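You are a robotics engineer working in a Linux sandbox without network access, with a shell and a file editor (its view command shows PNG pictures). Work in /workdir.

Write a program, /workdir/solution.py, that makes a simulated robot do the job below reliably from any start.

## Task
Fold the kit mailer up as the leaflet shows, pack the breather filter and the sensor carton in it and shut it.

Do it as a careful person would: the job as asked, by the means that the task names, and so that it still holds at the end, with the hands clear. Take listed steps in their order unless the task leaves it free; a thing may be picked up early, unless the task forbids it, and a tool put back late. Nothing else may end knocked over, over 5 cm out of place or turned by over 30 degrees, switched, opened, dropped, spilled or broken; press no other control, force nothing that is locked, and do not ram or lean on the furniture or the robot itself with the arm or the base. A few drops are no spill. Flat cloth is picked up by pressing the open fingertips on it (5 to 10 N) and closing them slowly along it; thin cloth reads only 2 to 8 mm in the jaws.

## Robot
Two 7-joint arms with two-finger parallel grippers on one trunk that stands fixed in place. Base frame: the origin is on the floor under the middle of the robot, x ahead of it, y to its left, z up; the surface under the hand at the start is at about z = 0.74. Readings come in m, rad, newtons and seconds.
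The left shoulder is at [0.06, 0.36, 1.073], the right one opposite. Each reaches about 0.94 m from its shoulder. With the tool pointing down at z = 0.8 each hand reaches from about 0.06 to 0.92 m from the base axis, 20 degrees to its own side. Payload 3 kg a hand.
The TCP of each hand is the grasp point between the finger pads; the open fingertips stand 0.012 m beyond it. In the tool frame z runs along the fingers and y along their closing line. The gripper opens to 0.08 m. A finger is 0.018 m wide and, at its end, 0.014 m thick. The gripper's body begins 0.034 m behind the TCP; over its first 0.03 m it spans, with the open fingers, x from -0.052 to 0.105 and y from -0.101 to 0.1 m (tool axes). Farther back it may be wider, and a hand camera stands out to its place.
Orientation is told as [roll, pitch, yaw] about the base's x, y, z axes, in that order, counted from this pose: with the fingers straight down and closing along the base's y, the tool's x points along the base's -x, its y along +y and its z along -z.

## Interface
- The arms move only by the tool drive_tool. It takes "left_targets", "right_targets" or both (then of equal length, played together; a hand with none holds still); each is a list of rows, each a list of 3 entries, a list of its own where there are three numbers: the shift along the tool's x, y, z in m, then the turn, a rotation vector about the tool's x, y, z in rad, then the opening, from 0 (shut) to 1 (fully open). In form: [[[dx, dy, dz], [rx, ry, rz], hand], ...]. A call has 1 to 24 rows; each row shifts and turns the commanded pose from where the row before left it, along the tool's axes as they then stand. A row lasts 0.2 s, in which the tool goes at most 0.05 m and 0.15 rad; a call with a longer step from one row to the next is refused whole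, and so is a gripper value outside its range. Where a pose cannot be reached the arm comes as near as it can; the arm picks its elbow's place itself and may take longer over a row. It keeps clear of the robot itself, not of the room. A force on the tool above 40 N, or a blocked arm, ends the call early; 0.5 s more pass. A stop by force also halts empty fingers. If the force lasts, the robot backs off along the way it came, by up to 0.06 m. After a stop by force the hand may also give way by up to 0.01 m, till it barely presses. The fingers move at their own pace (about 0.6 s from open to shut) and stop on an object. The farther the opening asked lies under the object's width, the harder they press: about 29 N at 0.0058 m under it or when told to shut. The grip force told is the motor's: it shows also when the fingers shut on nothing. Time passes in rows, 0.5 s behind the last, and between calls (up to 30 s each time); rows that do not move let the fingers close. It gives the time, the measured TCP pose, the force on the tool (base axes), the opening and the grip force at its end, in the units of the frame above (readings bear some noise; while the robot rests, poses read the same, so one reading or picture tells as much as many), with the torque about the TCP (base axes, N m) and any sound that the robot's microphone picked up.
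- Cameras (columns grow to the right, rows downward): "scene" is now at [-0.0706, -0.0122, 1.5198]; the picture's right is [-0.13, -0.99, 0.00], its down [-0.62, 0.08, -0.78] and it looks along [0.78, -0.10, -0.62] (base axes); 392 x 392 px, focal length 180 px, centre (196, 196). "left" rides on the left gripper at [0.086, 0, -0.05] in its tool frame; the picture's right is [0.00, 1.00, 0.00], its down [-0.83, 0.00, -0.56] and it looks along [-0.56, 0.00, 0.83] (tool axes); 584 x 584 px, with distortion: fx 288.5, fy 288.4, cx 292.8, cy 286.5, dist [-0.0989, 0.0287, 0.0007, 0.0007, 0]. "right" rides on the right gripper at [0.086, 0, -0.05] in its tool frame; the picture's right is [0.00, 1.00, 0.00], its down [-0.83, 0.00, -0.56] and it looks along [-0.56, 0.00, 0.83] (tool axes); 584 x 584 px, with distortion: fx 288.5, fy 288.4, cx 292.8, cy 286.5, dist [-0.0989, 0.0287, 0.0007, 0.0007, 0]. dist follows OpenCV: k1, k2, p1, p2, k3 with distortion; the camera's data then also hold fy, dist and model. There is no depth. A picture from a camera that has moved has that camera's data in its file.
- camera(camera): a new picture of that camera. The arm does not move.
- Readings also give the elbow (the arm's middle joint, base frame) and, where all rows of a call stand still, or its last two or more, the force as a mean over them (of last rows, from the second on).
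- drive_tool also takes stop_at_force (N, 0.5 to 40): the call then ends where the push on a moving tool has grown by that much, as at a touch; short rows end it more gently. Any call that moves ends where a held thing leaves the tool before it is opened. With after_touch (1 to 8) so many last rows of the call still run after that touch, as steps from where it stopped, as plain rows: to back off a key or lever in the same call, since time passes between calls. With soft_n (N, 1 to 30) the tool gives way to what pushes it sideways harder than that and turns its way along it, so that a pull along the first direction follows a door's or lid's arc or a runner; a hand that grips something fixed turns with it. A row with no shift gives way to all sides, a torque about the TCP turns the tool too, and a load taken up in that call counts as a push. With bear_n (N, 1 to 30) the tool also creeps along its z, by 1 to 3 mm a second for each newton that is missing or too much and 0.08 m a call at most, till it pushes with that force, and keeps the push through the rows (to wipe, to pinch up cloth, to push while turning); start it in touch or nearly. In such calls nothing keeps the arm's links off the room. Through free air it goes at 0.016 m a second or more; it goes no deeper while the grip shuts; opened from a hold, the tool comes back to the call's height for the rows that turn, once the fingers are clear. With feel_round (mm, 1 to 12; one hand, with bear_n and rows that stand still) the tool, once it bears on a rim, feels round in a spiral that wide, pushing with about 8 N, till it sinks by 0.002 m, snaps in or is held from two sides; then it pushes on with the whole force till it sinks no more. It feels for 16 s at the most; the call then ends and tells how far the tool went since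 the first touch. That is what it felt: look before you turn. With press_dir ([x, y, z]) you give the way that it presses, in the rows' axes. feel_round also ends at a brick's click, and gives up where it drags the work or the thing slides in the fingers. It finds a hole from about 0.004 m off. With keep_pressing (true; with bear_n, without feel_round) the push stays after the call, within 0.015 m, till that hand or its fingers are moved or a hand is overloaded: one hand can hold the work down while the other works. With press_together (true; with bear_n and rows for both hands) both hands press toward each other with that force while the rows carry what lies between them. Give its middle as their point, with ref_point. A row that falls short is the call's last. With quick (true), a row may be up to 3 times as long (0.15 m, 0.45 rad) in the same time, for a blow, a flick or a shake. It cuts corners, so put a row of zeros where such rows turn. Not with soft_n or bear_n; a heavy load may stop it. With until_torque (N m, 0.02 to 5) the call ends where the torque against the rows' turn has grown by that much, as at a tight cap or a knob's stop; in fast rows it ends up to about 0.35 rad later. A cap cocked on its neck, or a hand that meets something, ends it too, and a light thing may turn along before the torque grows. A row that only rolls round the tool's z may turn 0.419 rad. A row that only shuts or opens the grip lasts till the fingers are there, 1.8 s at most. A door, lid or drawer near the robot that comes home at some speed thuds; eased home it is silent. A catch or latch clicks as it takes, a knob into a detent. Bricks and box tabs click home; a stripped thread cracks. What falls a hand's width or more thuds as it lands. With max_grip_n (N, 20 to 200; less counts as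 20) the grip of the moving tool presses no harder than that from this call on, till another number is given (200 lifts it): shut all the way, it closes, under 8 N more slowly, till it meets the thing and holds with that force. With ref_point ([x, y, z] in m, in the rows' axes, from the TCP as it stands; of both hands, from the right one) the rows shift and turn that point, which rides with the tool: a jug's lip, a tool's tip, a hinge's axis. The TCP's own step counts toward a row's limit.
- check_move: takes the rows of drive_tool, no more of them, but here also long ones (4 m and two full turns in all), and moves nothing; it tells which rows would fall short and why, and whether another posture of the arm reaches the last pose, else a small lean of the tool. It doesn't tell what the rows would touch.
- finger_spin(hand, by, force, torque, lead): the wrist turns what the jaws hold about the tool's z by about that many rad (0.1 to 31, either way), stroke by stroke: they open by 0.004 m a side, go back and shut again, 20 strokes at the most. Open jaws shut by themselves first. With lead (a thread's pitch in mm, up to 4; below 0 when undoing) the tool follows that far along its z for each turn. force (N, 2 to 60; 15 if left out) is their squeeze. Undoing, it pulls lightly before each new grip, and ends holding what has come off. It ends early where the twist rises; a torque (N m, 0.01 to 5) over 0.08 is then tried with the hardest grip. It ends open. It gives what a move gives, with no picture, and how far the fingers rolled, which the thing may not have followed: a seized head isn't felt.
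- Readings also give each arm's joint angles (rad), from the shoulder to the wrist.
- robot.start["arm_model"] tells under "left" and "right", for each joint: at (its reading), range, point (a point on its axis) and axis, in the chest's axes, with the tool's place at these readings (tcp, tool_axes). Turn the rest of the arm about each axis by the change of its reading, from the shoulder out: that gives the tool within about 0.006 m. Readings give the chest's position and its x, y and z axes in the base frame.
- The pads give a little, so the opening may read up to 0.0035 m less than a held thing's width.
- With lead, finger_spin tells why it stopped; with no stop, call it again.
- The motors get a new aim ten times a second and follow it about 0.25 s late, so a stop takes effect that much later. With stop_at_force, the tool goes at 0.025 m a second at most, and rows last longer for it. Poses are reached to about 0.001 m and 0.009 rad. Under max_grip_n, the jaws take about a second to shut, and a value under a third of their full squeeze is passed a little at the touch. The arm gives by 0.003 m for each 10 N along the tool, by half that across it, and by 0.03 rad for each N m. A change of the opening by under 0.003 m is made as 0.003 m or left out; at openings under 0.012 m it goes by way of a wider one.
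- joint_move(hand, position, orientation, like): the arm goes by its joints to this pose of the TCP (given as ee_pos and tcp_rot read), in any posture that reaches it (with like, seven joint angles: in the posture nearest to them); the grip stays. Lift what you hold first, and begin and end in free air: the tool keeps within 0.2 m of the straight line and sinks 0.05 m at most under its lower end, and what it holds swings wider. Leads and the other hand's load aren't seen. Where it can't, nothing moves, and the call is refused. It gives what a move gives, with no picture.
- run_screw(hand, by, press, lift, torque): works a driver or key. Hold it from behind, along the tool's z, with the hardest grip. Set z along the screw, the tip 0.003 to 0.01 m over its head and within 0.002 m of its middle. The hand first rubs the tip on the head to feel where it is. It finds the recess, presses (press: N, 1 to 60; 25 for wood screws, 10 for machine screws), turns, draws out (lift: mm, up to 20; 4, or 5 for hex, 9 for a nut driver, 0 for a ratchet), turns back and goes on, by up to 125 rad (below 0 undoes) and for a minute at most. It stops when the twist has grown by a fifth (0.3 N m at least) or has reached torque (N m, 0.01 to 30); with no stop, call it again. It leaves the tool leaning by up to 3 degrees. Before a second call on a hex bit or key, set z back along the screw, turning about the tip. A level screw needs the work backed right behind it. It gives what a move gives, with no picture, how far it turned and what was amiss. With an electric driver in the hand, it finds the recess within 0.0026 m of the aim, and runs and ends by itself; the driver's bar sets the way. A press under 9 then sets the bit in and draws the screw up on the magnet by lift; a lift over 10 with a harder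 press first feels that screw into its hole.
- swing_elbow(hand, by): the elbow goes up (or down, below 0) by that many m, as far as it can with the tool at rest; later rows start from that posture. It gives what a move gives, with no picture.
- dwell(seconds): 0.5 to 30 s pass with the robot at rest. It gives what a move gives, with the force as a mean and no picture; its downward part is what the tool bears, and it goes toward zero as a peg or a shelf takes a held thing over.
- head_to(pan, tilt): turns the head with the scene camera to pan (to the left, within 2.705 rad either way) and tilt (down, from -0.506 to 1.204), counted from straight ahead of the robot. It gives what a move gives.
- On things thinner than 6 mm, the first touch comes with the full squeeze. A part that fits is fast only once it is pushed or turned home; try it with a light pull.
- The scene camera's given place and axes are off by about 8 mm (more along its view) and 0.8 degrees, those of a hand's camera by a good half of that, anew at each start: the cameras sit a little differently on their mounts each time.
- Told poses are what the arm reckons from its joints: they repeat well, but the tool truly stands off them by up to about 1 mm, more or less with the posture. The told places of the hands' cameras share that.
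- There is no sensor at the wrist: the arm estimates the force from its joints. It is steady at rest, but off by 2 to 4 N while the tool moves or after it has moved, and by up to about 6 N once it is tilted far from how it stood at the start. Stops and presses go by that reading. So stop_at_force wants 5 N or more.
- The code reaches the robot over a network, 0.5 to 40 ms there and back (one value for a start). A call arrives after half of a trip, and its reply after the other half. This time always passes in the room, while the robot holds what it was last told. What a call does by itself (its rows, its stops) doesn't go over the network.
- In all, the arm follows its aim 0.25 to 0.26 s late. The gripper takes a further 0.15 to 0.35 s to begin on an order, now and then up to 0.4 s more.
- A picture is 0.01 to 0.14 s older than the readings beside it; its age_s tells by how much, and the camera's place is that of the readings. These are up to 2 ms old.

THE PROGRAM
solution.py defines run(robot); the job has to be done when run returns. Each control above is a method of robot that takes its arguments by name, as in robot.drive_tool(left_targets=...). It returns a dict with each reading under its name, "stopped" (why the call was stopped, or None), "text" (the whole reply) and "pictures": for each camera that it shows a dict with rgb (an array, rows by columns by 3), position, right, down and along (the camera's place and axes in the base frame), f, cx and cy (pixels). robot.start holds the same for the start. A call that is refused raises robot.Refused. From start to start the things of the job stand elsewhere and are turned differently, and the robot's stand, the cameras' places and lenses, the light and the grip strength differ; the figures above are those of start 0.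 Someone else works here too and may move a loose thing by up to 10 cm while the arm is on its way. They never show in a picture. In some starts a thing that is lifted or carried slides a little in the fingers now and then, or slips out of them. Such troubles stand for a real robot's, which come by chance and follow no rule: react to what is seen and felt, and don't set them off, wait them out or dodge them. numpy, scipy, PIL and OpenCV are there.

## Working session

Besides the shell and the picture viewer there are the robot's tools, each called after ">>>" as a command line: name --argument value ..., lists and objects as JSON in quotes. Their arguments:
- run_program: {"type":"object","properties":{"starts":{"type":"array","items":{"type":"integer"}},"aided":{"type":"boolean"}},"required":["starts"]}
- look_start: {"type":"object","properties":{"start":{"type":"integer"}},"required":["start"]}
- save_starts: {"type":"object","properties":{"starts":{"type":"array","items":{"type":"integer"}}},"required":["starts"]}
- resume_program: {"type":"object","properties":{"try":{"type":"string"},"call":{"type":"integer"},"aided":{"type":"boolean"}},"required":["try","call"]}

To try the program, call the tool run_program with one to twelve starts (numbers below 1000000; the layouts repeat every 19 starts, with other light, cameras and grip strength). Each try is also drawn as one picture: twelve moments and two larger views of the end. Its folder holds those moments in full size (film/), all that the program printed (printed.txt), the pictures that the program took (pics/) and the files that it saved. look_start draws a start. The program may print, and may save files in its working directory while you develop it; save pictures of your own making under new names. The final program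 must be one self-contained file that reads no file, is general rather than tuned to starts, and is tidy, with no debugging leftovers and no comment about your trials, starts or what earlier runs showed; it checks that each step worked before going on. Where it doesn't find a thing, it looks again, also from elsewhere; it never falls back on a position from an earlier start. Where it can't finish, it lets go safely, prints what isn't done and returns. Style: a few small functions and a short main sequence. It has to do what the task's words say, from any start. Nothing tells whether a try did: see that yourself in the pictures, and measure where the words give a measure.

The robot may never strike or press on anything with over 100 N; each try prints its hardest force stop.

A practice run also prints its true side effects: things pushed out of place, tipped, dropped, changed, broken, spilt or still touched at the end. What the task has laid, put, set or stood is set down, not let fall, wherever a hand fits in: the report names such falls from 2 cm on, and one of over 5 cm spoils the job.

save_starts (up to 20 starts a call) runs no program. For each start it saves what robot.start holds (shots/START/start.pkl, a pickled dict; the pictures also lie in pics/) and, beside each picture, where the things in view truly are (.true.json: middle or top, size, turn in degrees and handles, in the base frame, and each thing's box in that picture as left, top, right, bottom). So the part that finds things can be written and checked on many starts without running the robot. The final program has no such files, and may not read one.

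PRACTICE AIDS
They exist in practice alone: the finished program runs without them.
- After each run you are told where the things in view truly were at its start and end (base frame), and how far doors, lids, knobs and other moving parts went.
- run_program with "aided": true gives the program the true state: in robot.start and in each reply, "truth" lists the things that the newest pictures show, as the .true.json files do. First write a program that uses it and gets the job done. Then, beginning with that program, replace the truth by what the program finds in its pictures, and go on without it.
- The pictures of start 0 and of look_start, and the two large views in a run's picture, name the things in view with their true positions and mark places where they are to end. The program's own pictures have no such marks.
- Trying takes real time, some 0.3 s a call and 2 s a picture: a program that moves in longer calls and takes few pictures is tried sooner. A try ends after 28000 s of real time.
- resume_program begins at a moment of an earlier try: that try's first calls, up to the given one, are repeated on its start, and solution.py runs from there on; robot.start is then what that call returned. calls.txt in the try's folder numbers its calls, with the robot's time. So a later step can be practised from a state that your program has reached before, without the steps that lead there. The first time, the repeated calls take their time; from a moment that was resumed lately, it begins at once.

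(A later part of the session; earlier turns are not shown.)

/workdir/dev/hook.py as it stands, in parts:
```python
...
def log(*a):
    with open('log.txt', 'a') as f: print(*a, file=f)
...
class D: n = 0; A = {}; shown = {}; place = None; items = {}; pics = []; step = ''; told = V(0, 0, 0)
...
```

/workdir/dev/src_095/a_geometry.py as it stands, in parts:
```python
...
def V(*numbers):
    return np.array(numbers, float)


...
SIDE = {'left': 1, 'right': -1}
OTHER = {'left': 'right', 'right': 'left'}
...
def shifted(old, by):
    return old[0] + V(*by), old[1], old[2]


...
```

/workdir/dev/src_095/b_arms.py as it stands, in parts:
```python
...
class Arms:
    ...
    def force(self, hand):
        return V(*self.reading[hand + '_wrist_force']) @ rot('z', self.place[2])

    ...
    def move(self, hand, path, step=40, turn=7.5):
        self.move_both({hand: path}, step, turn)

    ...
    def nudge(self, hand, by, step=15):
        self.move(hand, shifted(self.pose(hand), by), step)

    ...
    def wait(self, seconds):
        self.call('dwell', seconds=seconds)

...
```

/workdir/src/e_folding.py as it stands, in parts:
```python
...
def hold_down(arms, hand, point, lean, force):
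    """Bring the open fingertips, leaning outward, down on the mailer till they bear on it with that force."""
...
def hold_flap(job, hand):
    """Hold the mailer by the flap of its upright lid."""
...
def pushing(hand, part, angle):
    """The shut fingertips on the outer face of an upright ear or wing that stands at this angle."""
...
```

```bash
cd /workdir && cat src/e_folding.py
```

```text
# ---------------------------------------------------------------- the front and back walls

def hold_down(arms, hand, point, lean, force):
    """Bring the open fingertips, leaning outward, down on the mailer till they bear on it with that force."""
    s = np.sign(point[1])
    axes = rot('x', -lean * s) @ rot('z', -90 * s) @ DOWN
    arms.move(hand, [pose(point + (0, aside * s, height), axes, 80) for aside, height in ((60, 145), (30, 75), (0, 18))])
    arms.nudge(hand, -15 * UP, 5)
    free = arms.force(hand)
    arms.nudge(hand, -4.5 * UP, 0.5)
    for _ in range(3):
        arms.nudge(hand, np.clip((arms.force(hand) - free - force * UP) * 0.34, -5, 5), 3)


def far_edge(crease, way, radius, axes):
    """Poses for the side of the shut fingertips at a panel's far edge: `gap` off it, and `depth` below it."""
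    def at(angle, gap, depth):
        point = arc(crease, way, radius(angle), angle) + gap * V(*way, 0) - (depth + CARD / 2) * UP
        return pose(point, axes, 0, (*(-np.round(way @ axes[:2, :2]) * (9, FINGER)), TIP))

    return at


def prise_up(arms, hand, edge):
    """Press the fingertip on a flat panel's far edge, just over the table, and lift it till it stays a little open."""
    arms.move(hand, [edge(0, 7, -height) for height in (80, 15, 4.5)])
    before = arms.height(hand)
    arms.move(hand, edge(0, 7, 1.2), 0.4)
    hover = 4.5 - (before - arms.height(hand)) + 0.7
    arms.move(hand, [edge(0, 7, -hover), edge(0, -7, -hover)], 1.2)
    arms.move(hand, edge(0, -7, -4.5), 1.5)
    arms.move(hand, [edge(angle, -7, 1.5) for angle in np.linspace(4, 40, 19)])
    arms.move(hand, [edge(28, -4, 1.5), edge(20, -2, 1.5), edge(18, 14, -20)], 15)


def against(point, normal, axes):
    """The shut fingertips against the face of card whose middle plane has this point and this normal."""
    return pose(point + normal * (CARD / 2 + np.abs(normal @ axes[:, :2]) @ (9, FINGER)), axes, 0)


def raise_front(job):
    """Stand the front wall up, bending it far over so that it stays up."""
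    def on_face(angle):
        lean, aside = blend(angle, (90, 120), (8, 22), (0, 20))
        point = arc(crease, (-1, 0), 49, angle) - CARD / 2 * V(sin(angle), 0, cos(angle))
        return pose(point + (4, aside * s, 0), rot('x', -lean * s) @ upright, 0, (0, s * FINGER, TIP))

    arms, mailer = job.arms, job.mailer
    job.look('front')
    s = 1 if sin(mailer['turn']) > 0 else -1
    hand = 'right' if sin(mailer['turn']) > s * cos(mailer['turn']) else 'left'
    crease, upright = (-CREASE_X, -85 * s), rot('z', -90 * s) @ DOWN
    edge = far_edge(crease, (-1, 0), lambda angle: LID_X - CREASE_X, rot('y', 2) @ rot('x', -5 * s) @ upright)
    arms.home(*HANDS)
    hold_down(arms, OTHER[hand], V(50, -152 * s, CARD + 4.2), 28, 26)
    job.holder = OTHER[hand]
    if mailer['front'] < 9:
        arms.move(hand, pose((-150, 60 * s, 200), upright, 0))
        prise_up(arms, hand, edge)
        arms.nudge(hand, (0, 80 * s, 150), 30)
        job.expect({'front': 9}, front=17)
    rest = min(mailer['front'], 80)
    depth = min(12, rest - 3.5)
    arms.move(hand, [pose((-150, 60 * s, 200), upright, 0), edge(rest, 12, -60), edge(rest, 9, -10)])
    arms.move(hand, [edge(rest, 7, depth), edge(rest, -4, depth)], 3)
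    arms.move(hand, [edge(a, -4, np.interp(a, (45, 70), (depth, 13))) for a in np.arange(rest + 4, 88, 4)], 5)
    arms.move(hand, [on_face(a) for a in (*range(95, 151, 5), 153, 156)], 5)
    arms.wait(6)
    arms.move(hand, [on_face(a) for a in range(150, 90, -10)], 8)
    arms.nudge(hand, (-30, 0, 5), 8)
    arms.nudge(hand, (-20, 80 * s, 90), 30)
    arms.nudge(job.holder, 120 * UP, 30)
    job.holder = None
    arms.home(*HANDS)
    job.expect({'front': 65}, front=85)


def pull_back_up(arms, mailer):
    """Prise the lid up a little, take its flap between the jaws and swing the back wall up by it."""
    def scooping(angle, gap=0):
        lean, opening = blend(angle, (12, 34), (18, 25), (60, 24))
        point = arc((LID_X - 3, -20), (1, 0), END_X - LID_X, angle) + (gap, 0, 0)
        return pose(point, rot('y', lean) @ ACROSS['left'], opening, (0, opening / 2, TIP - 16))

    def pinching(back):
        lid, flap = blend(back, (5, 20, 110), (25, 25, 22), (35, 25, -22))
        point = folded('flap', (END_X - 8, -20, CARD / 2), {'back': back, 'lid': lid, 'flap': flap}) - (3, 0, 0)
        return pose(point, rot('y', 90 - back - lid - flap) @ ACROSS['left'], at=(0, 0, 0))

    rest = mailer['back'] + mailer['lid']
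    if rest < 8:
        prise_up(arms, 'left', far_edge((LID_X, -50), (1, 0), lambda angle: END_X - LID_X, rot('y', -4) @ rot('x', -3) @ ACROSS['left']))
        rest = 10
    arms.move('left', [shifted(scooping(rest, 12), 50 * UP), scooping(rest, 12)], 15)
    arms.move('left', [scooping(a, -2) for a in np.linspace(rest, 34, 14)], 5)
    arms.pinch('left')
    arms.move('left', [pinching(a) for a in (*range(10, 111, 5), *range(100, 59, -10))], 20)
    arms.grip('left', 30)
    arms.nudge('left', 60 * UP, 30)


def raise_back(job):
    """Stand the back wall up with the lid on it, bending it far over so that it stays up."""
    def on_face(angle, reach):
        axes = rot('y', np.interp(angle, (45, 100), (12, 30))) @ DOWN
        return against(arc((CREASE_X, -20), (1, 0), reach, angle), V(sin(angle), 0, -cos(angle)), axes)

    arms, mailer = job.arms, job.mailer
    arms.home(*HANDS)
    hold_down(arms, 'right', V(0, -192, CARD + 2.3), 15, 24)
    arms.move('left', pose((250, 40, 280), ACROSS['left'], 0))
    if mailer['back'] < 40:
        pull_back_up(arms, mailer)
    arms.move('left', [on_face(65, 300), on_face(47, 275), on_face(43, 222)])
    arms.move('left', [on_face(a, 215) for a in range(50, 121, 5)], 22)
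    arms.move('left', [on_face(120, 180), on_face(121, 150), on_face(122, 120), on_face(124, 90), on_face(126, 64)], 20)
    arms.move('left', [on_face(a, 49) for a in range(130, 151, 5)], 5)
    arms.move('left', on_face(166, 49), 1)
    arms.wait(2)
    arms.move('left', [on_face(a, 52) for a in (145, 135, 125)], 10)
    arms.move('left', [on_face(122, 120), *(on_face(a, 235) for a in range(120, 74, -10)), on_face(72, 300)], 30)
    arms.home('left')
    arms.nudge('right', 110 * UP)
    arms.home('right')
    mailer.update({f'{hand} {end} ear': -10 for hand in HANDS for end in ('front', 'back')})
    job.expect({'back': 75}, back=90, lid=16, front=80, flap=0)


# ---------------------------------------------------------------- holding the mailer

def take_hold(job, hand, way, grip):
    """Pinch upright card and bear down on it; then the other hand lets go."""
    arms = job.arms
    arms.move(hand, way)
    arms.move(hand, (*grip[:2], 20), 3)
    arms.pinch(hand)
    arms.nudge(hand, -7 * UP, 1.5)
    if job.holder:
        let_go(job)
    job.holder = hand


def aside(arms, hand):
    """The hand's pose moved up and out to its own side, not too near its shoulder."""
    point, axes, opening = arms.pose(hand)
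    x, y, z = to_base(arms.place, point)
    return from_base(arms.place, (max(x + 20, 430), y + 130 * SIDE[hand], z + 40)), axes, opening


def let_go(job):
    arms, hand = job.arms, job.holder
    arms.nudge(hand, 7 * UP, 2)
    arms.grip(hand, 34)
    job.holder = None
    arms.nudge(hand, 60 * UP)
    arms.attempt(hand, aside(arms, hand))


def pinch_front(job, hand, s):
    """Hold the mailer by that half of its front wall."""
    if job.holder != hand:
        axes = rot('x', -15 * s) @ rot('z', -90 * s) @ DOWN
        way = [pose(point, axes, 60) for point in ((-76, 145 * s, 150), (-76, 60 * s, 100), (-76, 60 * s, 43))]
        take_hold(job, hand, way, pose((-CREASE_X, 60 * s, 43), axes))
        job.mailer['front'] = 90


def slide_to(job, goal):
    """Slide the held mailer to that place."""
    arms, hand, start = job.arms, job.holder, job.mailer.place()
    arms.nudge(hand, 9 * UP, 2)
    point, axes, _ = arms.pose(hand)
    arms.move(hand, [(from_base(start, to_base(place, point)), rot('z', place[2] - start[2]) @ axes, None)
                     for place in np.linspace(start, goal, 7)], 14, 3.5)
    job.mailer.update(zip(PLACE, goal))
    arms.place = goal
    arms.nudge(hand, -9 * UP, 1.5)


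def lay_square(job):
    """Bring the blank square to the robot, and so near that the lid's far edge is in reach."""
    x = np.clip(430, job.edge + 76, job.edge + 105)
    goal = V(x, np.interp(x, (350, 446), (20, 90)), 0)
    hand = 'right' if job.mailer['turn'] > 0 else 'left'
    pinch_front(job, hand, SIDE[hand] if abs(job.mailer['turn']) < 150 else -SIDE[hand])
    slide_to(job, goal)
    put_down(job)
    if (np.abs(job.mailer.place() - goal) > (12, 25, 6)).any():
        raise Failed('the blank did not get to its place')


def hold_front(job, hand):
    """Hold the mailer by its front wall, and bring it to where both hands work well."""
    if job.holder != hand:
        pinch_front(job, hand, SIDE[hand])
        goal = V(min(520, job.edge + 255), 15, 0)
        if (np.abs(job.mailer.place() - goal) > (20, 20, 5)).any():
            slide_to(job, goal)
        job.look('back', 'lid')


def hold_flap(job, hand):
    """Hold the mailer by the flap of its upright lid."""
    s = SIDE[hand]
    axes = rot('x', -18 * s) @ ACROSS[hand]
    if job.holder != hand:
        point = folded('flap', (FLAP_X + 22, 60 * s, CARD / 2), job.mailer)
        way = [pose(point + by, axes, 70) for by in ((-30, 170 * s, 70), (0, 25 * s, 70), (0, 0, 0))]
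        job.mailer.update(lid=90 - job.mailer['back'], flap=0)
        take_hold(job, hand, way, pose(folded('flap', (FLAP_X + 22, 60 * s, CARD / 2), job.mailer), axes))


# ---------------------------------------------------------------- ears and wings

SWING_ANGLES = (-10, 25, 45, 65, 90, 130, 160)
EAR_RADIUS, EAR_HEIGHT = (48, 48, 46, 44, 44, 44, 44), (22, 26, 26, 26, 29, 34, 34)
SWINGS = {  # at those angles: the crease's x and y; the fingertips' radius and height; the hand's turn and leans
    'front ear': ([-CREASE_X] * 7, [EAR_Y] * 7, EAR_RADIUS, EAR_HEIGHT, [90] * 7, [15] * 7, [0] * 7),
    'back ear': ([CREASE_X] * 7, [EAR_Y] * 7, EAR_RADIUS, EAR_HEIGHT,
                 (0, 0, 45, 90, 90, 90, 90), (30, 30, 30, 20, 15, 8, 8), (0, 0, 12, 22, 22, 15, 15)),
    'wing': ((68.5, 68.5, 68.5, 68.5, 69, 72, 73), [WING_Y] * 7, (40, 40, 40, 40, 38, 34, 32), [150] * 7,
             (0, 0, 30, 70, 90, 90, 90), (20, 20, 20, 20, 15, 10, 10), (0, 0, 5, 15, 20, 15, 15)),
}


def pushing(hand, part, angle):
    """The shut fingertips on the outer face of an upright ear or wing that stands at this angle."""
    s = SIDE[hand]
    x, y, radius, height, turn, outward, backward = blend(angle, SWING_ANGLES, *SWINGS[part])
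    along, normal = V(-np.sign(x) * sin(angle), s * cos(angle), 0), V(np.sign(x) * cos(angle), s * sin(angle), 0)
    axes = rot('x', -s * outward) @ rot('y', -backward) @ rot('z', s * turn) @ ACROSS[hand]
    return against(V(x, s * y, height) + radius * along, normal, axes)


def stand_by(arms, hand, axes):
    arms.move(hand, pose((-30, 270 * SIDE[hand], 140), axes, 0))


def fold_ears(job, hand):
    """Swing this side's ears in, bending them far over so that they stay square."""
    arms = job.arms
    hold_front(job, OTHER[hand])
    for part in ('front ear', 'back ear'):
        if job.mailer[f'{hand} {part}'] < 70:
            start = shifted(pushing(hand, part, -30), (25 if part == 'back ear' else -8, 0, 0))
            stand_by(arms, hand, start[1])
            arms.move(hand, [shifted(start, (0, 50 * SIDE[hand], 75)), start])
            arms.move(hand, [pushing(hand, part, a) for a in np.arange(-30, 167, 7)], 9)
            arms.wait(1)
            arms.move(hand, [pushing(hand, part, a) for a in np.linspace(166, 70, 6)], 15)
            arms.nudge(hand, 50 * UP)
    stand_by(arms, hand, DOWN)
    ears = [f'{hand} front ear', f'{hand} back ear']
    job.expect(dict.fromkeys(ears, 70), back=80, lid=job.mailer['lid'], **dict.fromkeys(ears, 90))


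def fold_wing(job, hand):
    """Swing a wing of the lid in, bending it far over so that it stays square."""
    arms, s, wing = job.arms, SIDE[hand], f'{hand} wing'
    hold_flap(job, OTHER[hand])
    start = pushing(hand, 'wing', -25)
    arms.move(hand, [shifted(start, (-40, 130 * s, 30)), shifted(start, (0, 60 * s, 20)), start])
    arms.move(hand, [pushing(hand, 'wing', a) for a in np.arange(-17, 159, 7)], 9)
    arms.wait(15)
    arms.move(hand, [pushing(hand, 'wing', a) for a in np.linspace(158, 70, 9)], 12)
    arms.nudge(hand, (-20, 120 * s, 40), 40)
    job.mailer[wing] = 89


# ---------------------------------------------------------------- the side walls

def true_up_back(job, hand):
    """Pinch a folded back ear, pull the back wall upright by it, and lean the hand to bend the lid back."""
    def at(angle, lean, opening=0, lift=0):
        point = arc((CREASE_X, EAR_Y * SIDE[hand]), (1, 0), 32, angle) + 45 * V(-sin(angle), 0, cos(angle))
        return pose(point + lift * UP, rot('y', lean) @ DOWN, opening)

    arms, now = job.arms, job.mailer['back']
    way = [at(now, -8, 44, lift) for lift in (75, 45, 0)]
    arms.move(hand, [shifted(way[0], (-30, 40 * SIDE[hand], 0))] + way[1:], 25)
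    arms.pinch(hand)
    arms.move(hand, at(90, -4), 3, 3)
    if job.mailer['lid'] > 3:
        arms.attempt(hand, [at(90, lean, 0, -3) for lean in range(0, 23, 2)])
    arms.move(hand, [at(90, 8, 0, -3), at(90, -6, 0, -7)], 3, 3)
    arms.wait(1)
    arms.move(hand, at(90, -6, 0, -2), 3)
    arms.grip(hand, 30)
    arms.nudge(hand, (-20, 0, 70))
    stand_by(arms, hand, DOWN)
    job.expect({}, back=88, lid=1)


def roll_side(arms, hand, x):
    """Catch a side wall's edge while the other hand lifts the mailer, swing it up and roll it over the ears."""
    def radius(angle):
        return 132.8 - np.interp(angle, (0, 22, 47, 75, 100), (0, 1.2, 3, 5, 6.5))

    def catching(angle, gap):
        lean, depth = blend(angle, (8, 24, 80), (0, 18, 18), (10, 12, 15))
        return raised_to(2.5, far_edge(crease, (0, s), radius, rot('x', -lean * s) @ DOWN)(angle, gap, depth))

    def on_inner(outer, top, inner, lean, opening):
        angles = {f'{hand} outer': outer, f'{hand} top': top, f'{hand} inner': inner}
        point = folded(f'{hand} inner', (x, 222.2 * s, 0), angles)
        return pose(point, rot('x', -lean * s) @ DOWN, opening, (0, -s * (opening / 2 + FINGER), TIP))

    def inner_pad(y, height, opening):
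        return pose((x, s * y, height), DOWN, opening, (0, -s * opening / 2, TIP))

    s = SIDE[hand]
    crease = (x, s * WALL_Y)
    holding = arms.pose(OTHER[hand])
    arms.move(hand, [shifted(catching(0, 12), 60 * UP), shifted(catching(0, 12), 12 * UP)])
    arms.move_both({hand: catching(0, 12), OTHER[hand]: shifted(holding, 23 * UP)}, 3)
    arms.move(hand, catching(0, -4), 2)
    arms.move_both({hand: catching(7, -5), OTHER[hand]: holding}, 3)
    arms.move(hand, [catching(a, -6) for a in range(12, 81, 4)], 10)
    arms.move(hand, [on_inner(78, 17, 15, 10, 0), on_inner(86, 19, 17, 0, 0)], 8)
    arms.move(hand, on_inner(86, 19, 17, 0, 56), 5)
    arms.move(hand, [on_inner(91, a, a, 0, 56) for a in (24, 30, 35, 40, 44.5)], 8)
    arms.move(hand, [inner_pad(68, 55, 56), inner_pad(66, 30, 56)], 6)
    arms.move(hand, [inner_pad(111 - opening, 26, opening) for opening in (48, 40, 32, 24, 16)], 1.5)


def seat_tabs(arms, hand, x, clicks):
    """Squeeze the rolled wall flat, rock the hand to work its tabs down till they click, and press on its top."""
    def at(height, opening, lean=0, twist=0):
        axes = rot('x', lean * s) @ rot('y', twist) @ DOWN
        return pose((x, 104.7 * s, height + 9), axes, opening, (0, 0, TIP - 9))

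    s = SIDE[hand]
    for twist in (0, 0, 3, -3, 3, -3, 0, 4, -4):
        arms.move(hand, [at(25, 0, -3), at(29, 0, -3)], 0.6)
        if abs(arms.width(hand) - 3 * CARD) < 2:
            arms.move(hand, [at(25, 0, 0, twist), at(23, 0, 8)], 1, 1.5)
            arms.grip(hand, 16)
        if arms.clicks >= clicks:
            arms.move(hand, [at(25, 26), at(10, 26)], 1)
            arms.move(hand, at(24, 40), 3)
            arms.nudge(hand, 70 * UP)
            return
    raise Failed(f'the {hand} tabs do not click')


def lock_side(job, hand, clicks):
    """Raise, roll and lock a side wall; so many tabs have then clicked in all."""
    arms, mailer = job.arms, job.mailer
    hold_front(job, OTHER[hand])
    stand_by(arms, hand, DOWN)
    for _ in range(3):
        if mailer['back'] < 83 or mailer['back'] + mailer['lid'] > 94:
            true_up_back(job, hand)
    roll_side(arms, hand, -35)
    seat_tabs(arms, hand, -35, clicks)
    stand_by(arms, hand, DOWN)
    mailer.update({'back': 90, f'{hand} outer': 90, f'{hand} top': 90, f'{hand} inner': 90})
    job.look('lid')


def put_down(job):
    """Let go of the mailer and look at it with both hands."""
    if job.holder:
        let_go(job)
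    job.arms.home(*HANDS)
    job.look('lid')


# ---------------------------------------------------------------- the lid

def crease_flap(job):
    """Pinch the flap and bend it forward by turning the hand."""
    def at(lid, flap, press):
        angles = {'back': 90, 'lid': lid, 'flap': flap}
        point = folded('flap', (FLAP_X + 22, 60, CARD / 2), angles) - press * V(-sin(lid), 0, cos(lid))
        return pose(point, rot('y', -lid - flap) @ rot('x', -18) @ ACROSS['left'])

    arms = job.arms
    hold_flap(job, 'left')
    arms.move('left', [at(lid, 0, 8) for lid in (0, -5, -10, -15)], 10, 4.5)
    arms.move('left', [at(-15, flap, 8) for flap in range(10, 81, 10)], 10, 5)
    arms.move('left', [at(*stop) for stop in ((-15, 65, 8), (-15, 42, 8), (-10, 42, 8), (-4, 42, 8), (-4, 42, 0))], 10, 5)
    arms.grip('left', 30)
    job.holder = None
    arms.nudge('left', -50 * arms.pose('left')[1][:, 2], 25)
    arms.move('left', pose((-40, 230, 280), ACROSS['left']))


def fold_lid_edges(job):
    """Fold the lid's wings in, and then its flap."""
    wings = {f'{hand} wing': 89 for hand in HANDS}
    for hand, wing in zip(HANDS, wings):
        if job.mailer[wing] < 87:
            fold_wing(job, hand)
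    crease_flap(job)
    job.expect({'flap': 25, **dict.fromkeys(wings, 85)}, lid=-6, flap=42, **wings)


def straddling(lid, flap, on_flap, on_lid, gap=0):
    """One fingertip on the flap and one on the lid, each that far from the crease between them."""
    angles = {'back': 90, 'lid': lid, 'flap': flap}
    front, rear = folded('flap', (FLAP_X + on_flap, 0, 0), angles), folded('lid', (FLAP_X - on_lid, 0, -gap), angles)
    lean = bearing(rear[0] - front[0], front[2] - rear[2])
    return pose((front + rear) / 2, rot('y', lean) @ ACROSS['left'], np.linalg.norm(rear - front))


def shut_lid(job):
    """Fold the flap under, swing the lid down with it, let the flap in behind the front wall and press home."""
    def on_flap_tip(flap):
        point = folded('flap', (END_X, 0, 0), {'back': 90, 'lid': lid, 'flap': flap})
        return pose(point, rot('y', -lid) @ ACROSS['left'], 54, (0, -37, TIP))

    def on_lid(angle, lean, opening, lift=0):
        point = folded('lid', (FLAP_X - 58, 0, 0), {'back': 90, 'lid': angle}) + lift * UP
        return pose(point, rot('y', lean) @ ACROSS['left'], opening, (0, opening / 2, TIP))

    arms, mailer = job.arms, job.mailer
    lid, flap = mailer['back'] + mailer['lid'] - 90, mailer['flap']
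    hold_down(arms, 'right', V(0, -114, 65), 27, 14)
    arms.move('left', [shifted(on_flap_tip(flap), height * UP) for height in (50, 10)])
    arms.move('left', [on_flap_tip(a) for a in np.linspace(flap, 90, 6)], 4)
    folding = ((100, 46, 12, 3), (110, 45, 22, 1.5), (120, 43, 33), (128, 42, 42))
    arms.move('left', [straddling(lid, *stop) for stop in folding], 4, 4.5)
    arms.move('left', [straddling(a, 128, 42, 42) for a in np.linspace(lid, 68, 17)[1:]], 8, 3.5)
    letting_in = ((69, 120, 36, 45), (71, 112, 29, 49), (73, 104, 21, 54), (74, 92, 12, 58))
    arms.move('left', [straddling(*stop) for stop in letting_in] + [on_lid(74, 10, 72), on_lid(74, 18, 72)], 4, 3.5)
    arms.move('left', [on_lid(78, 14, 60), on_lid(84, 8, 52), on_lid(90, 0, 48)], 3, 3.5)
    arms.move('left', on_lid(90, 0, 48, -6), 1)
    arms.move('left', on_lid(90, 0, 48, 15), 3)
    arms.nudge('left', 100 * UP)
    arms.nudge('right', (0, -20, 60), 15)
    arms.move_both({hand: pose((0, 290 * SIDE[hand], 200), ACROSS[hand]) for hand in HANDS})
    mailer['flap'] = 90
    job.expect({'lid': 86}, lid=90, low=True)
```

```bash
cd /workdir && ls runs | tail -20 && cat lg sm && grep -n "== 13" -A80 runs/105_start18/log.txt | cut -c1-220 | head -120
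```

```text
100_start7
100_start8
101_start10
101_start17
101_start18
101_start6
101_start7
101_start8
102_start18
103_start18
104_start18
105_start10
105_start17
105_start18
105_start2
105_start6
105_start7
106_start18
107_start18
108_start18
#!/bin/bash
cd /workdir; for D in $(ls -d runs/* | tail -${1:-1}); do echo $D; cat $D/log.txt | cut -c1-${2:-220}; grep -A12 Traceback $D/printed.txt; done
#!/bin/bash
# sm N [pattern]: summary of the last N run folders
cd /workdir; for D in $(ls -d runs/* | tail -${1:-1}); do echo "# $D"; grep " ! \|PRINT\|DONE\|WITHDRAW.*x\|${2:-####}" $D/log.txt | grep -v "heard: click\|roll_side.*held thing left" | cut -c1-${3:-170}; grep "^==" $D/log.txt | tail -1; grep -A12 Traceback $D/printed.txt; done
123:== 13 fold the wings and the flap call 312 t=646
124-  319 fold_wing:900 lw=144 @[529.7  17.8  -3.9] l[ 43.  75. 151.] F[-3.  7.  1.]
125-  321 fold_wing:902 lw=86 l[ 37. 126. 151.] F[0. 0. 0.]
126-  322 fold_wing:903 @[526.4  15.9  -1.4] l[ 17. 246. 192.] F[-0.  2.  2.]
127-  333 fold_wing:900 rw=144 @[531.7  11.5   3.9] r[ 42. -74. 151.] F[-3. -4. -0.]
128-  335 fold_wing:902 rw=86 lid=1 r[  37. -125.  152.] F[-1.  2. -0.]
129-  337 crease_flap:1017 lid=-14 @[526.9  13.6   0.5] l[107.  60. 212.] F[ 5. -1. 17.] w3/32
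130-  338 crease_flap:1018 flap=81 l[ 80.  59. 199.] F[ 3.  6. 20.] w3/32
131-  339 crease_flap:1019 lid=-4 flap=41 l[ 63.  60. 212.] F[0. 5. 2.] w3/32
132-  346 LOOK [526.4  15.1   0.2] err [-1.2 -0.3 -0.1] lid=-1(-2) flap=41(40) lw=87(86) rw=88(86) n=589 5s
133-== 14 shut the lid call 346 t=745
134-  348 shut_lid:1057 flap=87 l[ 51.   0. 199.] F[-2.  0.  4.]
135-  349 shut_lid:1059 lid=9 flap=116 @[545.   15.    3.6] l[ 54.   1. 166.] F[ 0. -2.  6.]
136-  351 ! shut_lid:1060 stopped in row 7 (left hand): the held thing left the tool
137-  351 shut_lid:1060 lw=88 lid=67 flap=90 @[551.8  16.4   0.5] l[-28.   0.  94.] F[0. 3. 4.]
138-  352 shut_lid:1060 lid=72 flap=82 @[557.6  17.4   0.3] l[-28.   1.  86.] F[-0.  3.  4.] r[  25. -190.  380.] F[1. 2. 1.]
139-  353 shut_lid:1062 lid=78 flap=62 l[-35.   1.  98.] F[ 2. -2. -1.]
140-  354 shut_lid:1063 lid=86 flap=51 l[-28.  -0.  70.] F[-3. -1. 10.]
141-  355 shut_lid:1064 flap=41 l[-28.  -0.  68.] F[-6.  4. 23.]
142-  356 shut_lid:1065 lid=80 flap=49 l[-28.   1.  81.] F[ 1. -1.  1.]
143-  357 shut_lid:1066 lid=54 @[554.2  16.6   0.5] l[-28.   0. 181.] F[ 0.  0. -0.]
144-  362 LOOK [551.4  16.1   0.7] err [-2.7 -0.6  0.2] lid=45(54) n=388 3s
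145-PRINT shut the lid: the lid crease stands at 45 degrees
146-  362 WITHDRAW
147-  371 LOOK [553.7  16.7   0.8] err [-0.5  0.1  0.3] front=89(91) back=92(91) lid=54(54) flap=48(49) lfe=85(90) lbe=87(90) lo=91(90) lt=89(90) li=90(89) lw=88(88) rfe=86(90) rbe=87(90) ro=90(90) rt=89(89) ri=90(90) rw
148-  373 shut_lid:1057 lid=60 flap=71 @[571.6  16.2   0.8] l[-53.  -1. 122.] F[-0.  5.  3.]
149-  374 shut_lid:1059 lid=67 flap=62 @[604.6  17.2   0.8] l[-22.  -1. 105.] F[-0.  3.  2.]
150-  375 shut_lid:1060 @[615.6  20.8   0.2] l[-27.  -1.  85.] F[1. 3. 3.]
151-  376 shut_lid:1062 lid=73 @[644.6  21.6   0.7] l[-35.  -1.  97.] F[ 0. -2. -1.]
152-  377 shut_lid:1063 flap=68 @[653.8  22.    0.6] l[-28.  -1.  65.] F[ 1. -0.  2.]
153-  379 shut_lid:1065 lid=67 l[-28.  -1.  80.] F[ 1. -2.  0.]
154-  380 shut_lid:1066 lid=54 flap=63 l[-29.  -0. 180.] F[ 1. -1. -2.]
155-  385 LOOK [653.6  21.1   0.6] err [-0.5 -0.6  0. ] lid=48(54) n=409 3s
156-PRINT shut the lid: the lid crease stands at 48 degrees
157-  385 WITHDRAW
158-  394 LOOK [652.7  21.3   0.5] err [-1.5 -0.5 -0.1] front=90(91) back=90(91) lid=55(54) flap=62(63) lfe=86(90) lbe=87(90) lo=89(90) lt=89(90) li=90(89) lw=88(88) rfe=87(90) rbe=87(90) ro=137(90) rt=89(89) ri=90(90) r
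159-  396 shut_lid:1057 lid=60 flap=70 @[671.6  22.2   0.8] l[-52.   1. 122.] F[1. 4. 6.]
160-  397 shut_lid:1059 lid=66 flap=63 @[707.2  22.8   1. ] l[-23.   1. 105.] F[1. 2. 3.]
161-  398 shut_lid:1060 lid=70 @[709.4  22.6   0.9] l[-28.   1.  85.] F[0. 3. 3.]
162-  399 shut_lid:1062 lid=75 @[740.8  23.    0.6] l[-36.   1.  96.] F[-0. -1.  0.]
163-  400 shut_lid:1063 flap=68 @[748.8  23.    0.6] l[-29.   1.  65.] F[1. 0. 2.]
164-  402 shut_lid:1065 lid=68 l[-28.   1.  80.] F[ 0. -1.  0.]
165-  403 shut_lid:1066 lid=54 flap=63 l[-29.   0. 180.] F[-1.  0. -1.]
166-  408 LOOK [745.3  21.9   1.1] err [-4.8 -1.   0.6] lid=55(54) n=227 3s
167-PRINT shut the lid: the lid crease stands at 55 degrees
168-  408 WITHDRAW
169-  417 LOOK [749.4  22.8   0.4] err [-0.8 -0.2 -0.2] front=89(91) back=91(91) lid=55(54) flap=62(63) lfe=86(90) lbe=87(90) lo=89(90) lt=89(90) li=90(89) lw=87(88) rfe=86(90) rbe=87(90) ro=139(90) rt=89(89) ri=90(90) r
170-  419 shut_lid:1057 lid=59 flap=70 @[765.6  23.    0.2] l[-55.  -1. 124.] F[-0.  4.  3.]
171-  420 shut_lid:1059 lid=65 flap=63 @[801.4  23.   -0.2] l[-24.  -2. 106.] F[0. 2. 2.]
172-  421 shut_lid:1060 lid=69 @[803.6  23.   -0.2] l[-30.  -2.  86.] F[0. 3. 4.]
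173-  422 shut_lid:1062 lid=75 @[834.8  23.4  -0.5] l[-38.  -1.  98.] F[ 0. -1. -0.]
174-  423 shut_lid:1063 flap=69 @[843.6  21.2  -0.8] l[-31.  -2.  67.] F[-1.  1.  2.]
175-  425 shut_lid:1065 lid=68 l[-30.  -2.  82.] F[-1.  1. -0.]
176-  426 shut_lid:1066 lid=54 flap=63 l[-30.  -2. 182.] F[-0. -1. -1.]
177-  431 LOOK [842.5  20.   -0.5] err [-1.5 -1.3  0.5] lid=44(54) n=229 3s
178-PRINT shut the lid: the lid crease stands at 44 degrees
179-  431 WITHDRAW
180-GAVE UP
```

```bash
cd /workdir && cat runs/108*/log.txt | cut -c1-200; cat dev/x.py
```

```text
== 14 shut the lid call 346 t=747
  347 hold_down:1262 @[526.6  15.6   0.3] r[  -0. -198.  152.] F[-1.  1.  0.]
A {'ri': 90.2, 'rt': 89.1, 'ro': 89.6, 'rfe': 89.6, 'rbe': 89.6, 'rw': 86.0, 'front': 89.9, 'back': 90.3, 'lw': 85.8, 'lbe': 89.6, 'li': 89.4, 'lt': 90.0, 'lo': 89.6, 'lid': -2.1, 'flap': 39.6, 'lfe':
  348 shut_lid:1056 l[ 73.  -1. 250.] F[ 1. -1.  1.]
  349 shut_lid:1057 flap=48 l[ 66.   0. 233.] F[-0.  0.  3.]
  350 shut_lid:1057 flap=68 l[ 55.   0. 217.] F[-1. -0.  3.]
  351 shut_lid:1057 flap=88 l[ 52.   0. 199.] F[-1.  1.  5.]
  352 shut_lid:1059 flap=106 l[ 50.   0. 179.] F[-0.  0.  4.]
  353 shut_lid:1059 lid=0 flap=125 @[529.2  15.6   0.1] l[ 53.   0. 164.] F[-0. -3.  5.]
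  354 shut_lid:1060 lid=9 l[ 39.   1. 160.] F[ 1. -1.  3.]
  355 shut_lid:1060 lid=16 l[ 25.   1. 155.] F[ 1. -2.  4.]
  356 shut_lid:1060 lid=23 l[ 12.   0. 148.] F[3. 0. 2.]
  357 shut_lid:1060 lid=31 l[  0.   1. 139.] F[ 1. -0.  5.]
  358 shut_lid:1060 lid=40 l[-10.   0. 129.] F[1. 0. 5.]
  359 shut_lid:1060 lid=49 l[-18.   0. 116.] F[-1.  1.  5.]
  360 shut_lid:1060 lid=58 l[-24.   0. 102.] F[1. 1. 5.] w40/3
  361 ! shut_lid:1060 stopped in row 1 (left hand): the held thing left the tool
  361 shut_lid:1060 l[-26.  -0.  99.] F[-0.  1.  6.]
  362 shut_lid:1060 lw=88 lid=67 @[531.8  15.4   0.5] l[-29.  -0.  86.] F[1. 3. 4.] w40/4 r[  -1. -200.  150.] F[-1.  1.  0.]
  363 shut_lid:1062 rw=89 lid=71 flap=102 @[536.2  15.    0. ] l[-33.  -0.  86.] F[0. 3. 4.]
  364 shut_lid:1062 lid=74 l[-32.   0.  88.] F[0. 0. 3.]
  365 shut_lid:1062 l[-37.   0.  98.] F[ 1. -0.  0.]
  366 shut_lid:1063 lid=88 flap=91 @[539.4  14.6  -0.3] l[-29.  -1.  67.] F[ 1. -0.  4.]
  367 shut_lid:1064 lid=91 flap=89 l[-29.  -0.  63.] F[-0.  1.  9.]
  368 shut_lid:1065 l[-29.   0.  82.] F[ 2.  0. -1.]
  369 shut_lid:1066 l[-30.   0. 182.] F[ 1.  1. -1.]
  370 shut_lid:1067 r[  -0. -220.  211.] F[-1. -0. -0.]
  371 shut_lid:1068 l[  0. 290. 202.] F[2. 1. 0.] r[  -0. -290.  200.] F[-2.  1. -0.]
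  372 views_from:473 l[ 30. 289. 131.] F[-0.  0.  1.] r[  29. -291.  130.] F[-2. -1.  1.]
  375 LOOK [537.2  14.8   0. ] err [-2.2 -0.2  0.2] lid=89(91) n=417 3s
  375 WITHDRAW
DONE 800.5 {'ri': 90, 'rt': 89, 'ro': 90, 'rfe': 90, 'rbe': 90, 'rw': 89, 'front': 89, 'back': 91, 'lw': 89, 'lbe': 90, 'li': 89, 'lt': 90, 'lo': 90, 'lid': 91, 'flap': 89, 'lfe': 90} {'filter': array
_hd = hold_down
def hold_down(arms, hand, point, lean, force):
    arms.move(hand, pose((0, -200, 150), ACROSS['right'], 80))
    log('A', {ab(k): v for k, v in D.A.items()})
```

```bash
cd /workdir && python3 - <<'E'
import re
s=open('src/e_folding.py').read()
s=s.replace("    hold_down(arms, 'right', V(0, -114, 65), 27, 14)\n","")
s=s.replace("    arms.nudge('right', (0, -20, 60), 15)\n","")
open('src/e_folding.py','w').write(s)
E
cat > dev/x.py <<'E'
def fold_wing(job, hand):
    arms, s, wing = job.arms, SIDE[hand], f'{hand} wing'
    hold_flap(job, OTHER[hand])
    start = pushing(hand, 'wing', -25)
    arms.move(hand, [shifted(start, (-40, 130 * s, 30)), shifted(start, (0, 60 * s, 20)), start])
    arms.move(hand, [pushing(hand, 'wing', a) for a in np.arange(-17, 159, 7)], 9)
    log('max', D.A[wing])
    for _ in range(1 if s > 0 else 3): arms.wait(30)
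    log('max', D.A[wing])
    arms.move(hand, [pushing(hand, 'wing', a) for a in np.linspace(158, 70, 9)], 12)
    arms.nudge(hand, (-20, 120 * s, 40), 40)
    log('rest', D.A[wing])
    job.mailer[wing] = 89
E
./mk2 from=105_start18:13 v=lid extra=dev/x.py
```

```text
resume at call 312
```

>>> resume_program --try "105_start18" --call 312 --aided true

```text
start 18: the program ran to its end; ended at 888 s after 58 calls; force stops 0; side effects: none; picture: runs/109_start18/film.png
truly, at the start (base frame, m): kit mailer middle [0.498, 0.097, 0.741], turned -54.0 degrees; breather filter middle [0.825, 0.341, 0.76], turned 87.0 degrees; kit mailer inside top [0.501, 0.099, 0.743], turned -54.0 degrees; sensor carton middle [0.704, -0.174, 0.754], turned 171.0 degrees; kit mailer right inner wall middle [0.621, -0.072, 0.741], turned to 0.0 degrees (shut 90.0, open 0.0); kit mailer right wall top middle [0.601, -0.044, 0.741], turned to 0.0 degrees (shut 90.0, open 0.0); kit mailer right outer wall middle [0.58, -0.016, 0.741], turned to 0.0 degrees (shut 90.0, open 0.0); kit mailer right front ear middle [0.499, -0.069, 0.741], turned to -0.0 degrees (shut 90.0, open 0.0); kit mailer right back ear middle [0.655, 0.045, 0.741], turned to 0.0 degrees (shut 90.0, open 0.0); kit mailer right lid wing middle [0.727, 0.115, 0.741], turned to 0.0 degrees (shut 90.0, open 0.0); kit mailer front wall middle [0.419, 0.039, 0.741], turned to 0.0 degrees (shut 90.0, open 0.0); kit mailer back wall middle [0.577, 0.155, 0.741], turned to -0.0 degrees (shut 90.0, open 0.0); clipboard middle [0.94, -0.36, 0.749], turned -85.0 degrees
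truly, at the end (base frame, m): kit mailer middle [0.54, 0.015, 0.741], turned -90.0 degrees; kit mailer left wall top middle [0.54, 0.121, 0.805], turned to 90.0 degrees (shut 90.0, open 0.0); kit mailer left outer wall middle [0.54, 0.124, 0.773], turned to 89.6 degrees (shut 90.0, open 0.0); kit mailer left inner wall middle [0.54, 0.117, 0.773], turned to 89.4 degrees (shut 90.0, open 0.0); kit mailer right wall top middle [0.54, -0.09, 0.805], turned to 89.1 degrees (shut 90.0, open 0.0); kit mailer right outer wall middle [0.54, -0.093, 0.773], turned to 89.6 degrees (shut 90.0, open 0.0); kit mailer right inner wall middle [0.54, -0.086, 0.774], turned to 90.2 degrees (shut 90.0, open 0.0); kit mailer right lid wing middle [0.54, -0.082, 0.779], turned to 89.1 degrees (shut 90.0, open 0.0); kit mailer lid middle [0.54, 0.015, 0.802], turned to 91.0 degrees (shut 90.0, open 0.0); kit mailer front wall middle [0.473, 0.015, 0.773], turned to 89.3 degrees (shut 90.0, open 0.0)
truly, parts that move: kit mailer right inner wall turns from 90 (shut) to 0 (open) degrees: 0 at the start, 0 to 105.8 on the way, 90.2 at the end; kit mailer right wall top turns from 90 (shut) to 0 (open) degrees: 0 at the start, -0.3 to 94.1 on the way, 89.1 at the end; kit mailer right outer wall turns from 90 (shut) to 0 (open) degrees: 0 at the start, -5.1 to 90.5 on the way, 89.6 at the end; kit mailer right front ear turns from 90 (shut) to 0 (open) degrees: -0 at the start, -35 to 167.5 on the way, 89.6 at the end; kit mailer right back ear turns from 90 (shut) to 0 (open) degrees: 0 at the start, -41.3 to 155.1 on the way, 89.6 at the end; kit mailer right lid wing turns from 90 (shut) to 0 (open) degrees: 0 at the start, -0.9 to 145.9 on the way, 89.1 at the end; kit mailer front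 wall turns from 90 (shut) to 0 (open) degrees: 0 at the start, 0 to 150.3 on the way, 89.3 at the end; kit mailer back wall turns from 90 (shut) to 0 (open) degrees: -0 at the start, -0.1 to 151.8 on the way, 91 at the end
```

```bash
cd /workdir && ./lg 1 200
```

```text
runs/109_start18
== 13 fold the wings and the flap call 312 t=646
  313 take_hold:770 @[523.4  15.5  -0.3] r[ 71. -59. 217.] F[-0.  1.  0.]
  319 fold_wing:1263 lw=145 @[530.1  17.3  -5. ] l[ 47.  73. 151.] F[-6.  8.  0.]
max 145.1
max 145.6
  321 fold_wing:1267 lw=87 @[526.7  16.7  -2.2] l[ 38. 126. 151.] F[0. 2. 2.]
rest 87.1
  329 let_go:791 @[524.6  15.5  -0.3] r[ 67. -59. 278.] F[-1. -0. -1.]
  333 fold_wing:1263 rw=145 @[532.8  12.7   4.1] r[ 47. -74. 151.] F[-7. -4.  1.]
max 145.2
max 145.9
  337 fold_wing:1267 rw=87 @[530.7  12.5   2.2] r[  37. -125.  151.] F[-1.  2. -0.]
rest 87.3
  339 crease_flap:1016 lid=-14 @[528.4  13.8   0.8] l[108.  60. 213.] F[ 5.  1. 17.] w3/32
  340 crease_flap:1017 flap=81 l[ 81.  59. 199.] F[ 3.  4. 20.] w3/32
  341 crease_flap:1018 lid=-4 flap=41 l[ 64.  60. 213.] F[0. 3. 2.] w3/32
  348 LOOK [527.1  15.7   0.3] err [-1.3  0.1 -0.1] lid=-1(-2) flap=40(40) lw=89(87) rw=88(87) n=573 5s
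== 14 shut the lid call 348 t=836
  349 shut_lid:1055 l[ 75.   1. 249.] F[ 1. -0.  0.]
  350 shut_lid:1056 flap=88 l[ 52.   1. 199.] F[-1.  1.  4.]
  351 ! shut_lid:1058 stopped in row 12 (left hand): the held thing left the tool
  351 shut_lid:1058 lid=0 flap=123 @[530.6  16.2   0.2] l[ 54.   1. 165.] F[-0. -2.  1.]
  352 shut_lid:1058 flap=126 l[ 53.   1. 162.] F[-0. -1.  3.] r[  24. -191.  380.] F[-1.  0. -2.]
  354 shut_lid:1059 lid=68 flap=122 l[-30.  -0.  86.] F[1. 3. 4.]
  355 shut_lid:1061 lid=74 flap=101 @[534.6  15.4   0.3] l[-38.  -0.  97.] F[-0. -0.  2.]
  356 shut_lid:1062 lid=88 flap=91 @[539.8  15.4   0.1] l[-30.  -0.  67.] F[ 1. -0.  3.]
  357 shut_lid:1063 lid=91 flap=89 l[-30.  -0.  63.] F[-1.  2.  8.]
  358 shut_lid:1064 l[-30.   0.  81.] F[1. 1. 1.]
  359 shut_lid:1065 l[-30.  -1. 181.] F[ 0.  1. -0.]
  360 shut_lid:1066 l[  1. 289. 201.] F[ 2. -1.  1.] r[  -0. -290.  200.] F[-0.  3. -1.]
  361 views_from:473 l[ 30. 289. 130.] F[2. 0. 3.] r[  29. -290.  130.] F[-2.  0.  0.]
  364 LOOK [538.2  14.6   0.6] err [-1.6 -0.8  0.5] lid=89(91) n=436 3s
  364 WITHDRAW
DONE 888.4 {'ri': 90, 'rt': 89, 'ro': 90, 'rfe': 90, 'rbe': 90, 'rw': 89, 'front': 89, 'back': 91, 'lw': 89, 'lbe': 90, 'li': 89, 'lt': 90, 'lo': 90, 'lid': 91, 'flap': 89, 'lfe': 90} {'filter': array
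```

```bash
cd /workdir && cat > dev/x.py <<'E'
def fold_wing(job, hand):
    arms, s, wing = job.arms, SIDE[hand], f'{hand} wing'
    hold_flap(job, OTHER[hand])
    start = pushing(hand, 'wing', -25)
    arms.move(hand, [shifted(start, (-40, 130 * s, 30)), shifted(start, (0, 60 * s, 20)), start])
    arms.move(hand, [pushing(hand, 'wing', a) for a in np.arange(-17, 159, 7)], 9)
    log('max', D.A[wing])
    for a in (163, 168, 173, 178)[:3 if s > 0 else 4]:
        arms.move(hand, pushing(hand, 'wing', a), 3)
        log(a, D.A[wing], arms.force(hand), arms.force(OTHER[hand]), D.place)
    arms.wait(15)
    log('max', D.A[wing])
    arms.move(hand, [pushing(hand, 'wing', a) for a in np.linspace(165, 70, 9)], 12)
    arms.nudge(hand, (-20, 120 * s, 40), 40)
    log('rest', D.A[wing])
    job.mailer[wing] = 89
E
./mk2 from=105_start18:13 v=lid extra=dev/x.py
```

```text
resume at call 312
```

>>> resume_program --try "105_start18" --call 312 --aided true

```text
start 18: the program ran to its end; ended at 799 s after 62 calls; force stops 0; side effects: none; picture: runs/110_start18/film.png
truly, at the start (base frame, m): kit mailer middle [0.498, 0.097, 0.741], turned -54.0 degrees; breather filter middle [0.825, 0.341, 0.76], turned 87.0 degrees; kit mailer inside top [0.501, 0.099, 0.743], turned -54.0 degrees; sensor carton middle [0.704, -0.174, 0.754], turned 171.0 degrees; kit mailer right inner wall middle [0.621, -0.072, 0.741], turned to 0.0 degrees (shut 90.0, open 0.0); kit mailer right wall top middle [0.601, -0.044, 0.741], turned to 0.0 degrees (shut 90.0, open 0.0); kit mailer right outer wall middle [0.58, -0.016, 0.741], turned to 0.0 degrees (shut 90.0, open 0.0); kit mailer right front ear middle [0.499, -0.069, 0.741], turned to -0.0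 degrees (shut 90.0, open 0.0); kit mailer right back ear middle [0.655, 0.045, 0.741], turned to 0.0 degrees (shut 90.0, open 0.0); kit mailer right lid wing middle [0.727, 0.115, 0.741], turned to 0.0 degrees (shut 90.0, open 0.0); kit mailer front wall middle [0.419, 0.039, 0.741], turned to 0.0 degrees (shut 90.0, open 0.0); kit mailer back wall middle [0.577, 0.155, 0.741], turned to -0.0 degrees (shut 90.0, open 0.0); clipboard middle [0.94, -0.36, 0.749], turned -85.0 degrees
truly, at the end (base frame, m): kit mailer middle [0.551, 0.013, 0.741], turned -89.0 degrees; kit mailer left wall top middle [0.55, 0.119, 0.805], turned to 90.0 degrees (shut 90.0, open 0.0); kit mailer left outer wall middle [0.55, 0.122, 0.773], turned to 89.6 degrees (shut 90.0, open 0.0); kit mailer right wall top middle [0.552, -0.092, 0.805], turned to 89.1 degrees (shut 90.0, open 0.0); kit mailer left inner wall middle [0.55, 0.115, 0.773], turned to 89.4 degrees (shut 90.0, open 0.0); kit mailer right outer wall middle [0.552, -0.095, 0.773], turned to 89.6 degrees (shut 90.0, open 0.0); kit mailer right inner wall middle [0.552, -0.088, 0.774], turned to 90.2 degrees (shut 90.0, open 0.0); kit mailer right lid wing middle [0.552, -0.084, 0.779], turned to 90.4 degrees (shut 90.0, open 0.0); kit mailer lid middle [0.552, 0.013, 0.802], turned to 91.0 degrees (shut 90.0, open 0.0)
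truly, parts that move: kit mailer right inner wall turns from 90 (shut) to 0 (open) degrees: 0 at the start, 0 to 90.2 on the way, 90.2 at the end; kit mailer right wall top turns from 90 (shut) to 0 (open) degrees: 0 at the start, 0 to 89.2 on the way, 89.1 at the end; kit mailer right outer wall turns from 90 (shut) to 0 (open) degrees: 0 at the start, 0 to 89.6 on the way, 89.6 at the end; kit mailer right front ear turns from 90 (shut) to 0 (open) degrees: -0 at the start, -0 to -0 on the way, -0 at the end; kit mailer right back ear turns from 90 (shut) to 0 (open) degrees: 0 at the start, 0 to 89.6 on the way, 89.6 at the end; kit mailer right lid wing turns from 90 (shut) to 0 (open) degrees: 0 at the start, -0.9 to 151.2 on the way, 90.4 at the end; kit mailer front wall turns from 90 (shut) to 0 (open) degrees: 0 at the start, 0 to 89.9 on the way, 89.3 at the end; kit mailer back wall turns from 90 (shut) to 0 (open) degrees: -0 at the start, -0 to 91.2 on the way, 91.1 at the end
```

```bash
cd /workdir && ./lg 1 200
```

```text
runs/110_start18
== 13 fold the wings and the flap call 312 t=646
  313 take_hold:770 @[523.4  15.5  -0.3] r[ 72. -58. 217.] F[-1.  1.  0.]
  319 fold_wing:1263 lw=138 @[530.   13.   -4.3] l[ 51.  81. 151.] F[-4. 26.  5.] r[ 71. -66. 217.] F[  4. -17.  14.] w3/32
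max 138.2
  320 fold_wing:1266 lw=147 @[532.7  18.4  -6.5] l[ 50.  71. 151.] F[-7.  5.  1.]
163 146.9 [-6.5  5.3  1.4] [ 5.1 -8.9 13.1] [532.7  18.4  -6.5]
168 149.0 [-8.3  7.7  1.5] [ 7.5 -8.5 12.8] [534.   19.1  -6.9]
  322 fold_wing:1266 lw=150 @[536.2  20.   -8.5] l[ 56.  69. 151.] F[-9.  8.  2.]
173 150.1 [-8.6  8.5  1.6] [ 7.8 -8.5 13. ] [536.2  20.   -8.5]
max 150.3
  324 fold_wing:1270 lw=90 @[528.4  16.5  -1.3] l[ 38. 125. 152.] F[-0.  0.  1.]
rest 89.9
  328 take_hold:772 flap=-1 l[ 68.  61. 218.] F[2. 4. 3.] w3/32
  336 fold_wing:1263 rw=145 @[535.7  12.2   3.9] r[ 47. -73. 151.] F[-8. -6. -0.]
max 145.0
163 147.0 [-7.8 -6.  -1.1] [ 7.1  7.1 14.4] [537.6  11.4   5.5]
  338 fold_wing:1266 rw=149 lid=1 @[540.   10.1   6.9] r[ 52. -68. 152.] F[-8. -6. -1.]
168 149.0 [-8.5 -5.9 -0.8] [ 7.   7.2 14.3] [540.   10.1   6.9]
  339 fold_wing:1266 @[542.8   9.    8.3] r[ 56. -67. 152.] F[-9. -6. -1.]
173 150.2 [-8.6 -6.3 -1. ] [ 7.7  7.3 14.2] [542.8   9.    8.3]
  340 fold_wing:1266 @[546.3   7.6   9.9] r[ 60. -66. 152.] F[-8. -7. -0.]
178 151.2 [-8.3 -6.8 -0.5] [ 7.9  7.  13.7] [546.3   7.6   9.9]
max 151.2
  342 fold_wing:1270 rw=90 lid=5 flap=-5 @[538.4  12.8   1.4] r[  38. -125.  152.] F[ 1.  0. -1.]
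rest 90.5
  344 crease_flap:1016 lid=-10 l[108.  60. 215.] F[ 4.  1. 20.] w3/32
  345 crease_flap:1017 flap=78 l[ 81.  59. 200.] F[ 2.  5. 24.] w3/32
  346 crease_flap:1018 lid=-0 flap=38 l[ 63.  59. 213.] F[2. 3. 2.] w3/32
  353 LOOK [536.   14.1   0.7] err [-1.4 -0.3  0. ] lid=1(-0) flap=38(38) lw=91(90) rw=91(90) n=566 5s
== 14 shut the lid call 353 t=750
  354 shut_lid:1055 l[ 69.   1. 251.] F[1. 1. 0.]
  355 shut_lid:1056 flap=88 l[ 46.   0. 198.] F[0. 1. 4.]
  356 shut_lid:1058 lid=3 flap=125 l[ 50.   0. 163.] F[ 0. -3.  3.]
  358 shut_lid:1059 lid=67 @[545.4  14.    0.8] l[-25.   0.  87.] F[2. 3. 4.]
  359 shut_lid:1061 lid=74 flap=101 l[-33.   0.  99.] F[ 1. -2.  2.]
  360 shut_lid:1062 lid=88 flap=92 @[551.2  12.8   0.5] l[-26.  -0.  68.] F[ 0. -1.  3.]
  361 shut_lid:1063 lid=91 flap=89 l[-26.   0.  63.] F[ 0. -1.  7.]
  362 shut_lid:1064 l[-26.   0.  83.] F[ 1. -1. -1.]
  363 shut_lid:1065 l[-26.  -0. 182.] F[ 1.  1. -1.]
  364 shut_lid:1066 l[  3. 290. 202.] F[ 1. -1. -1.] r[   0. -289.  201.] F[-1.  1.  1.]
  365 views_from:473 l[ 33. 290. 131.] F[2. 2. 0.] r[  31. -288.  131.] F[-3. -0.  0.]
  368 LOOK [549.2  12.8   0.9] err [-2.  -0.6  0.4] lid=90(91) n=386 3s
  368 WITHDRAW
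DONE 799.3 {'ri': 90, 'rt': 89, 'ro': 90, 'rfe': 90, 'rbe': 90, 'rw': 90, 'front': 89, 'back': 91, 'lw': 90, 'lbe': 90, 'li': 89, 'lt': 90, 'lo': 90, 'lid': 91, 'flap': 89, 'lfe': 90} {'filter': array
```

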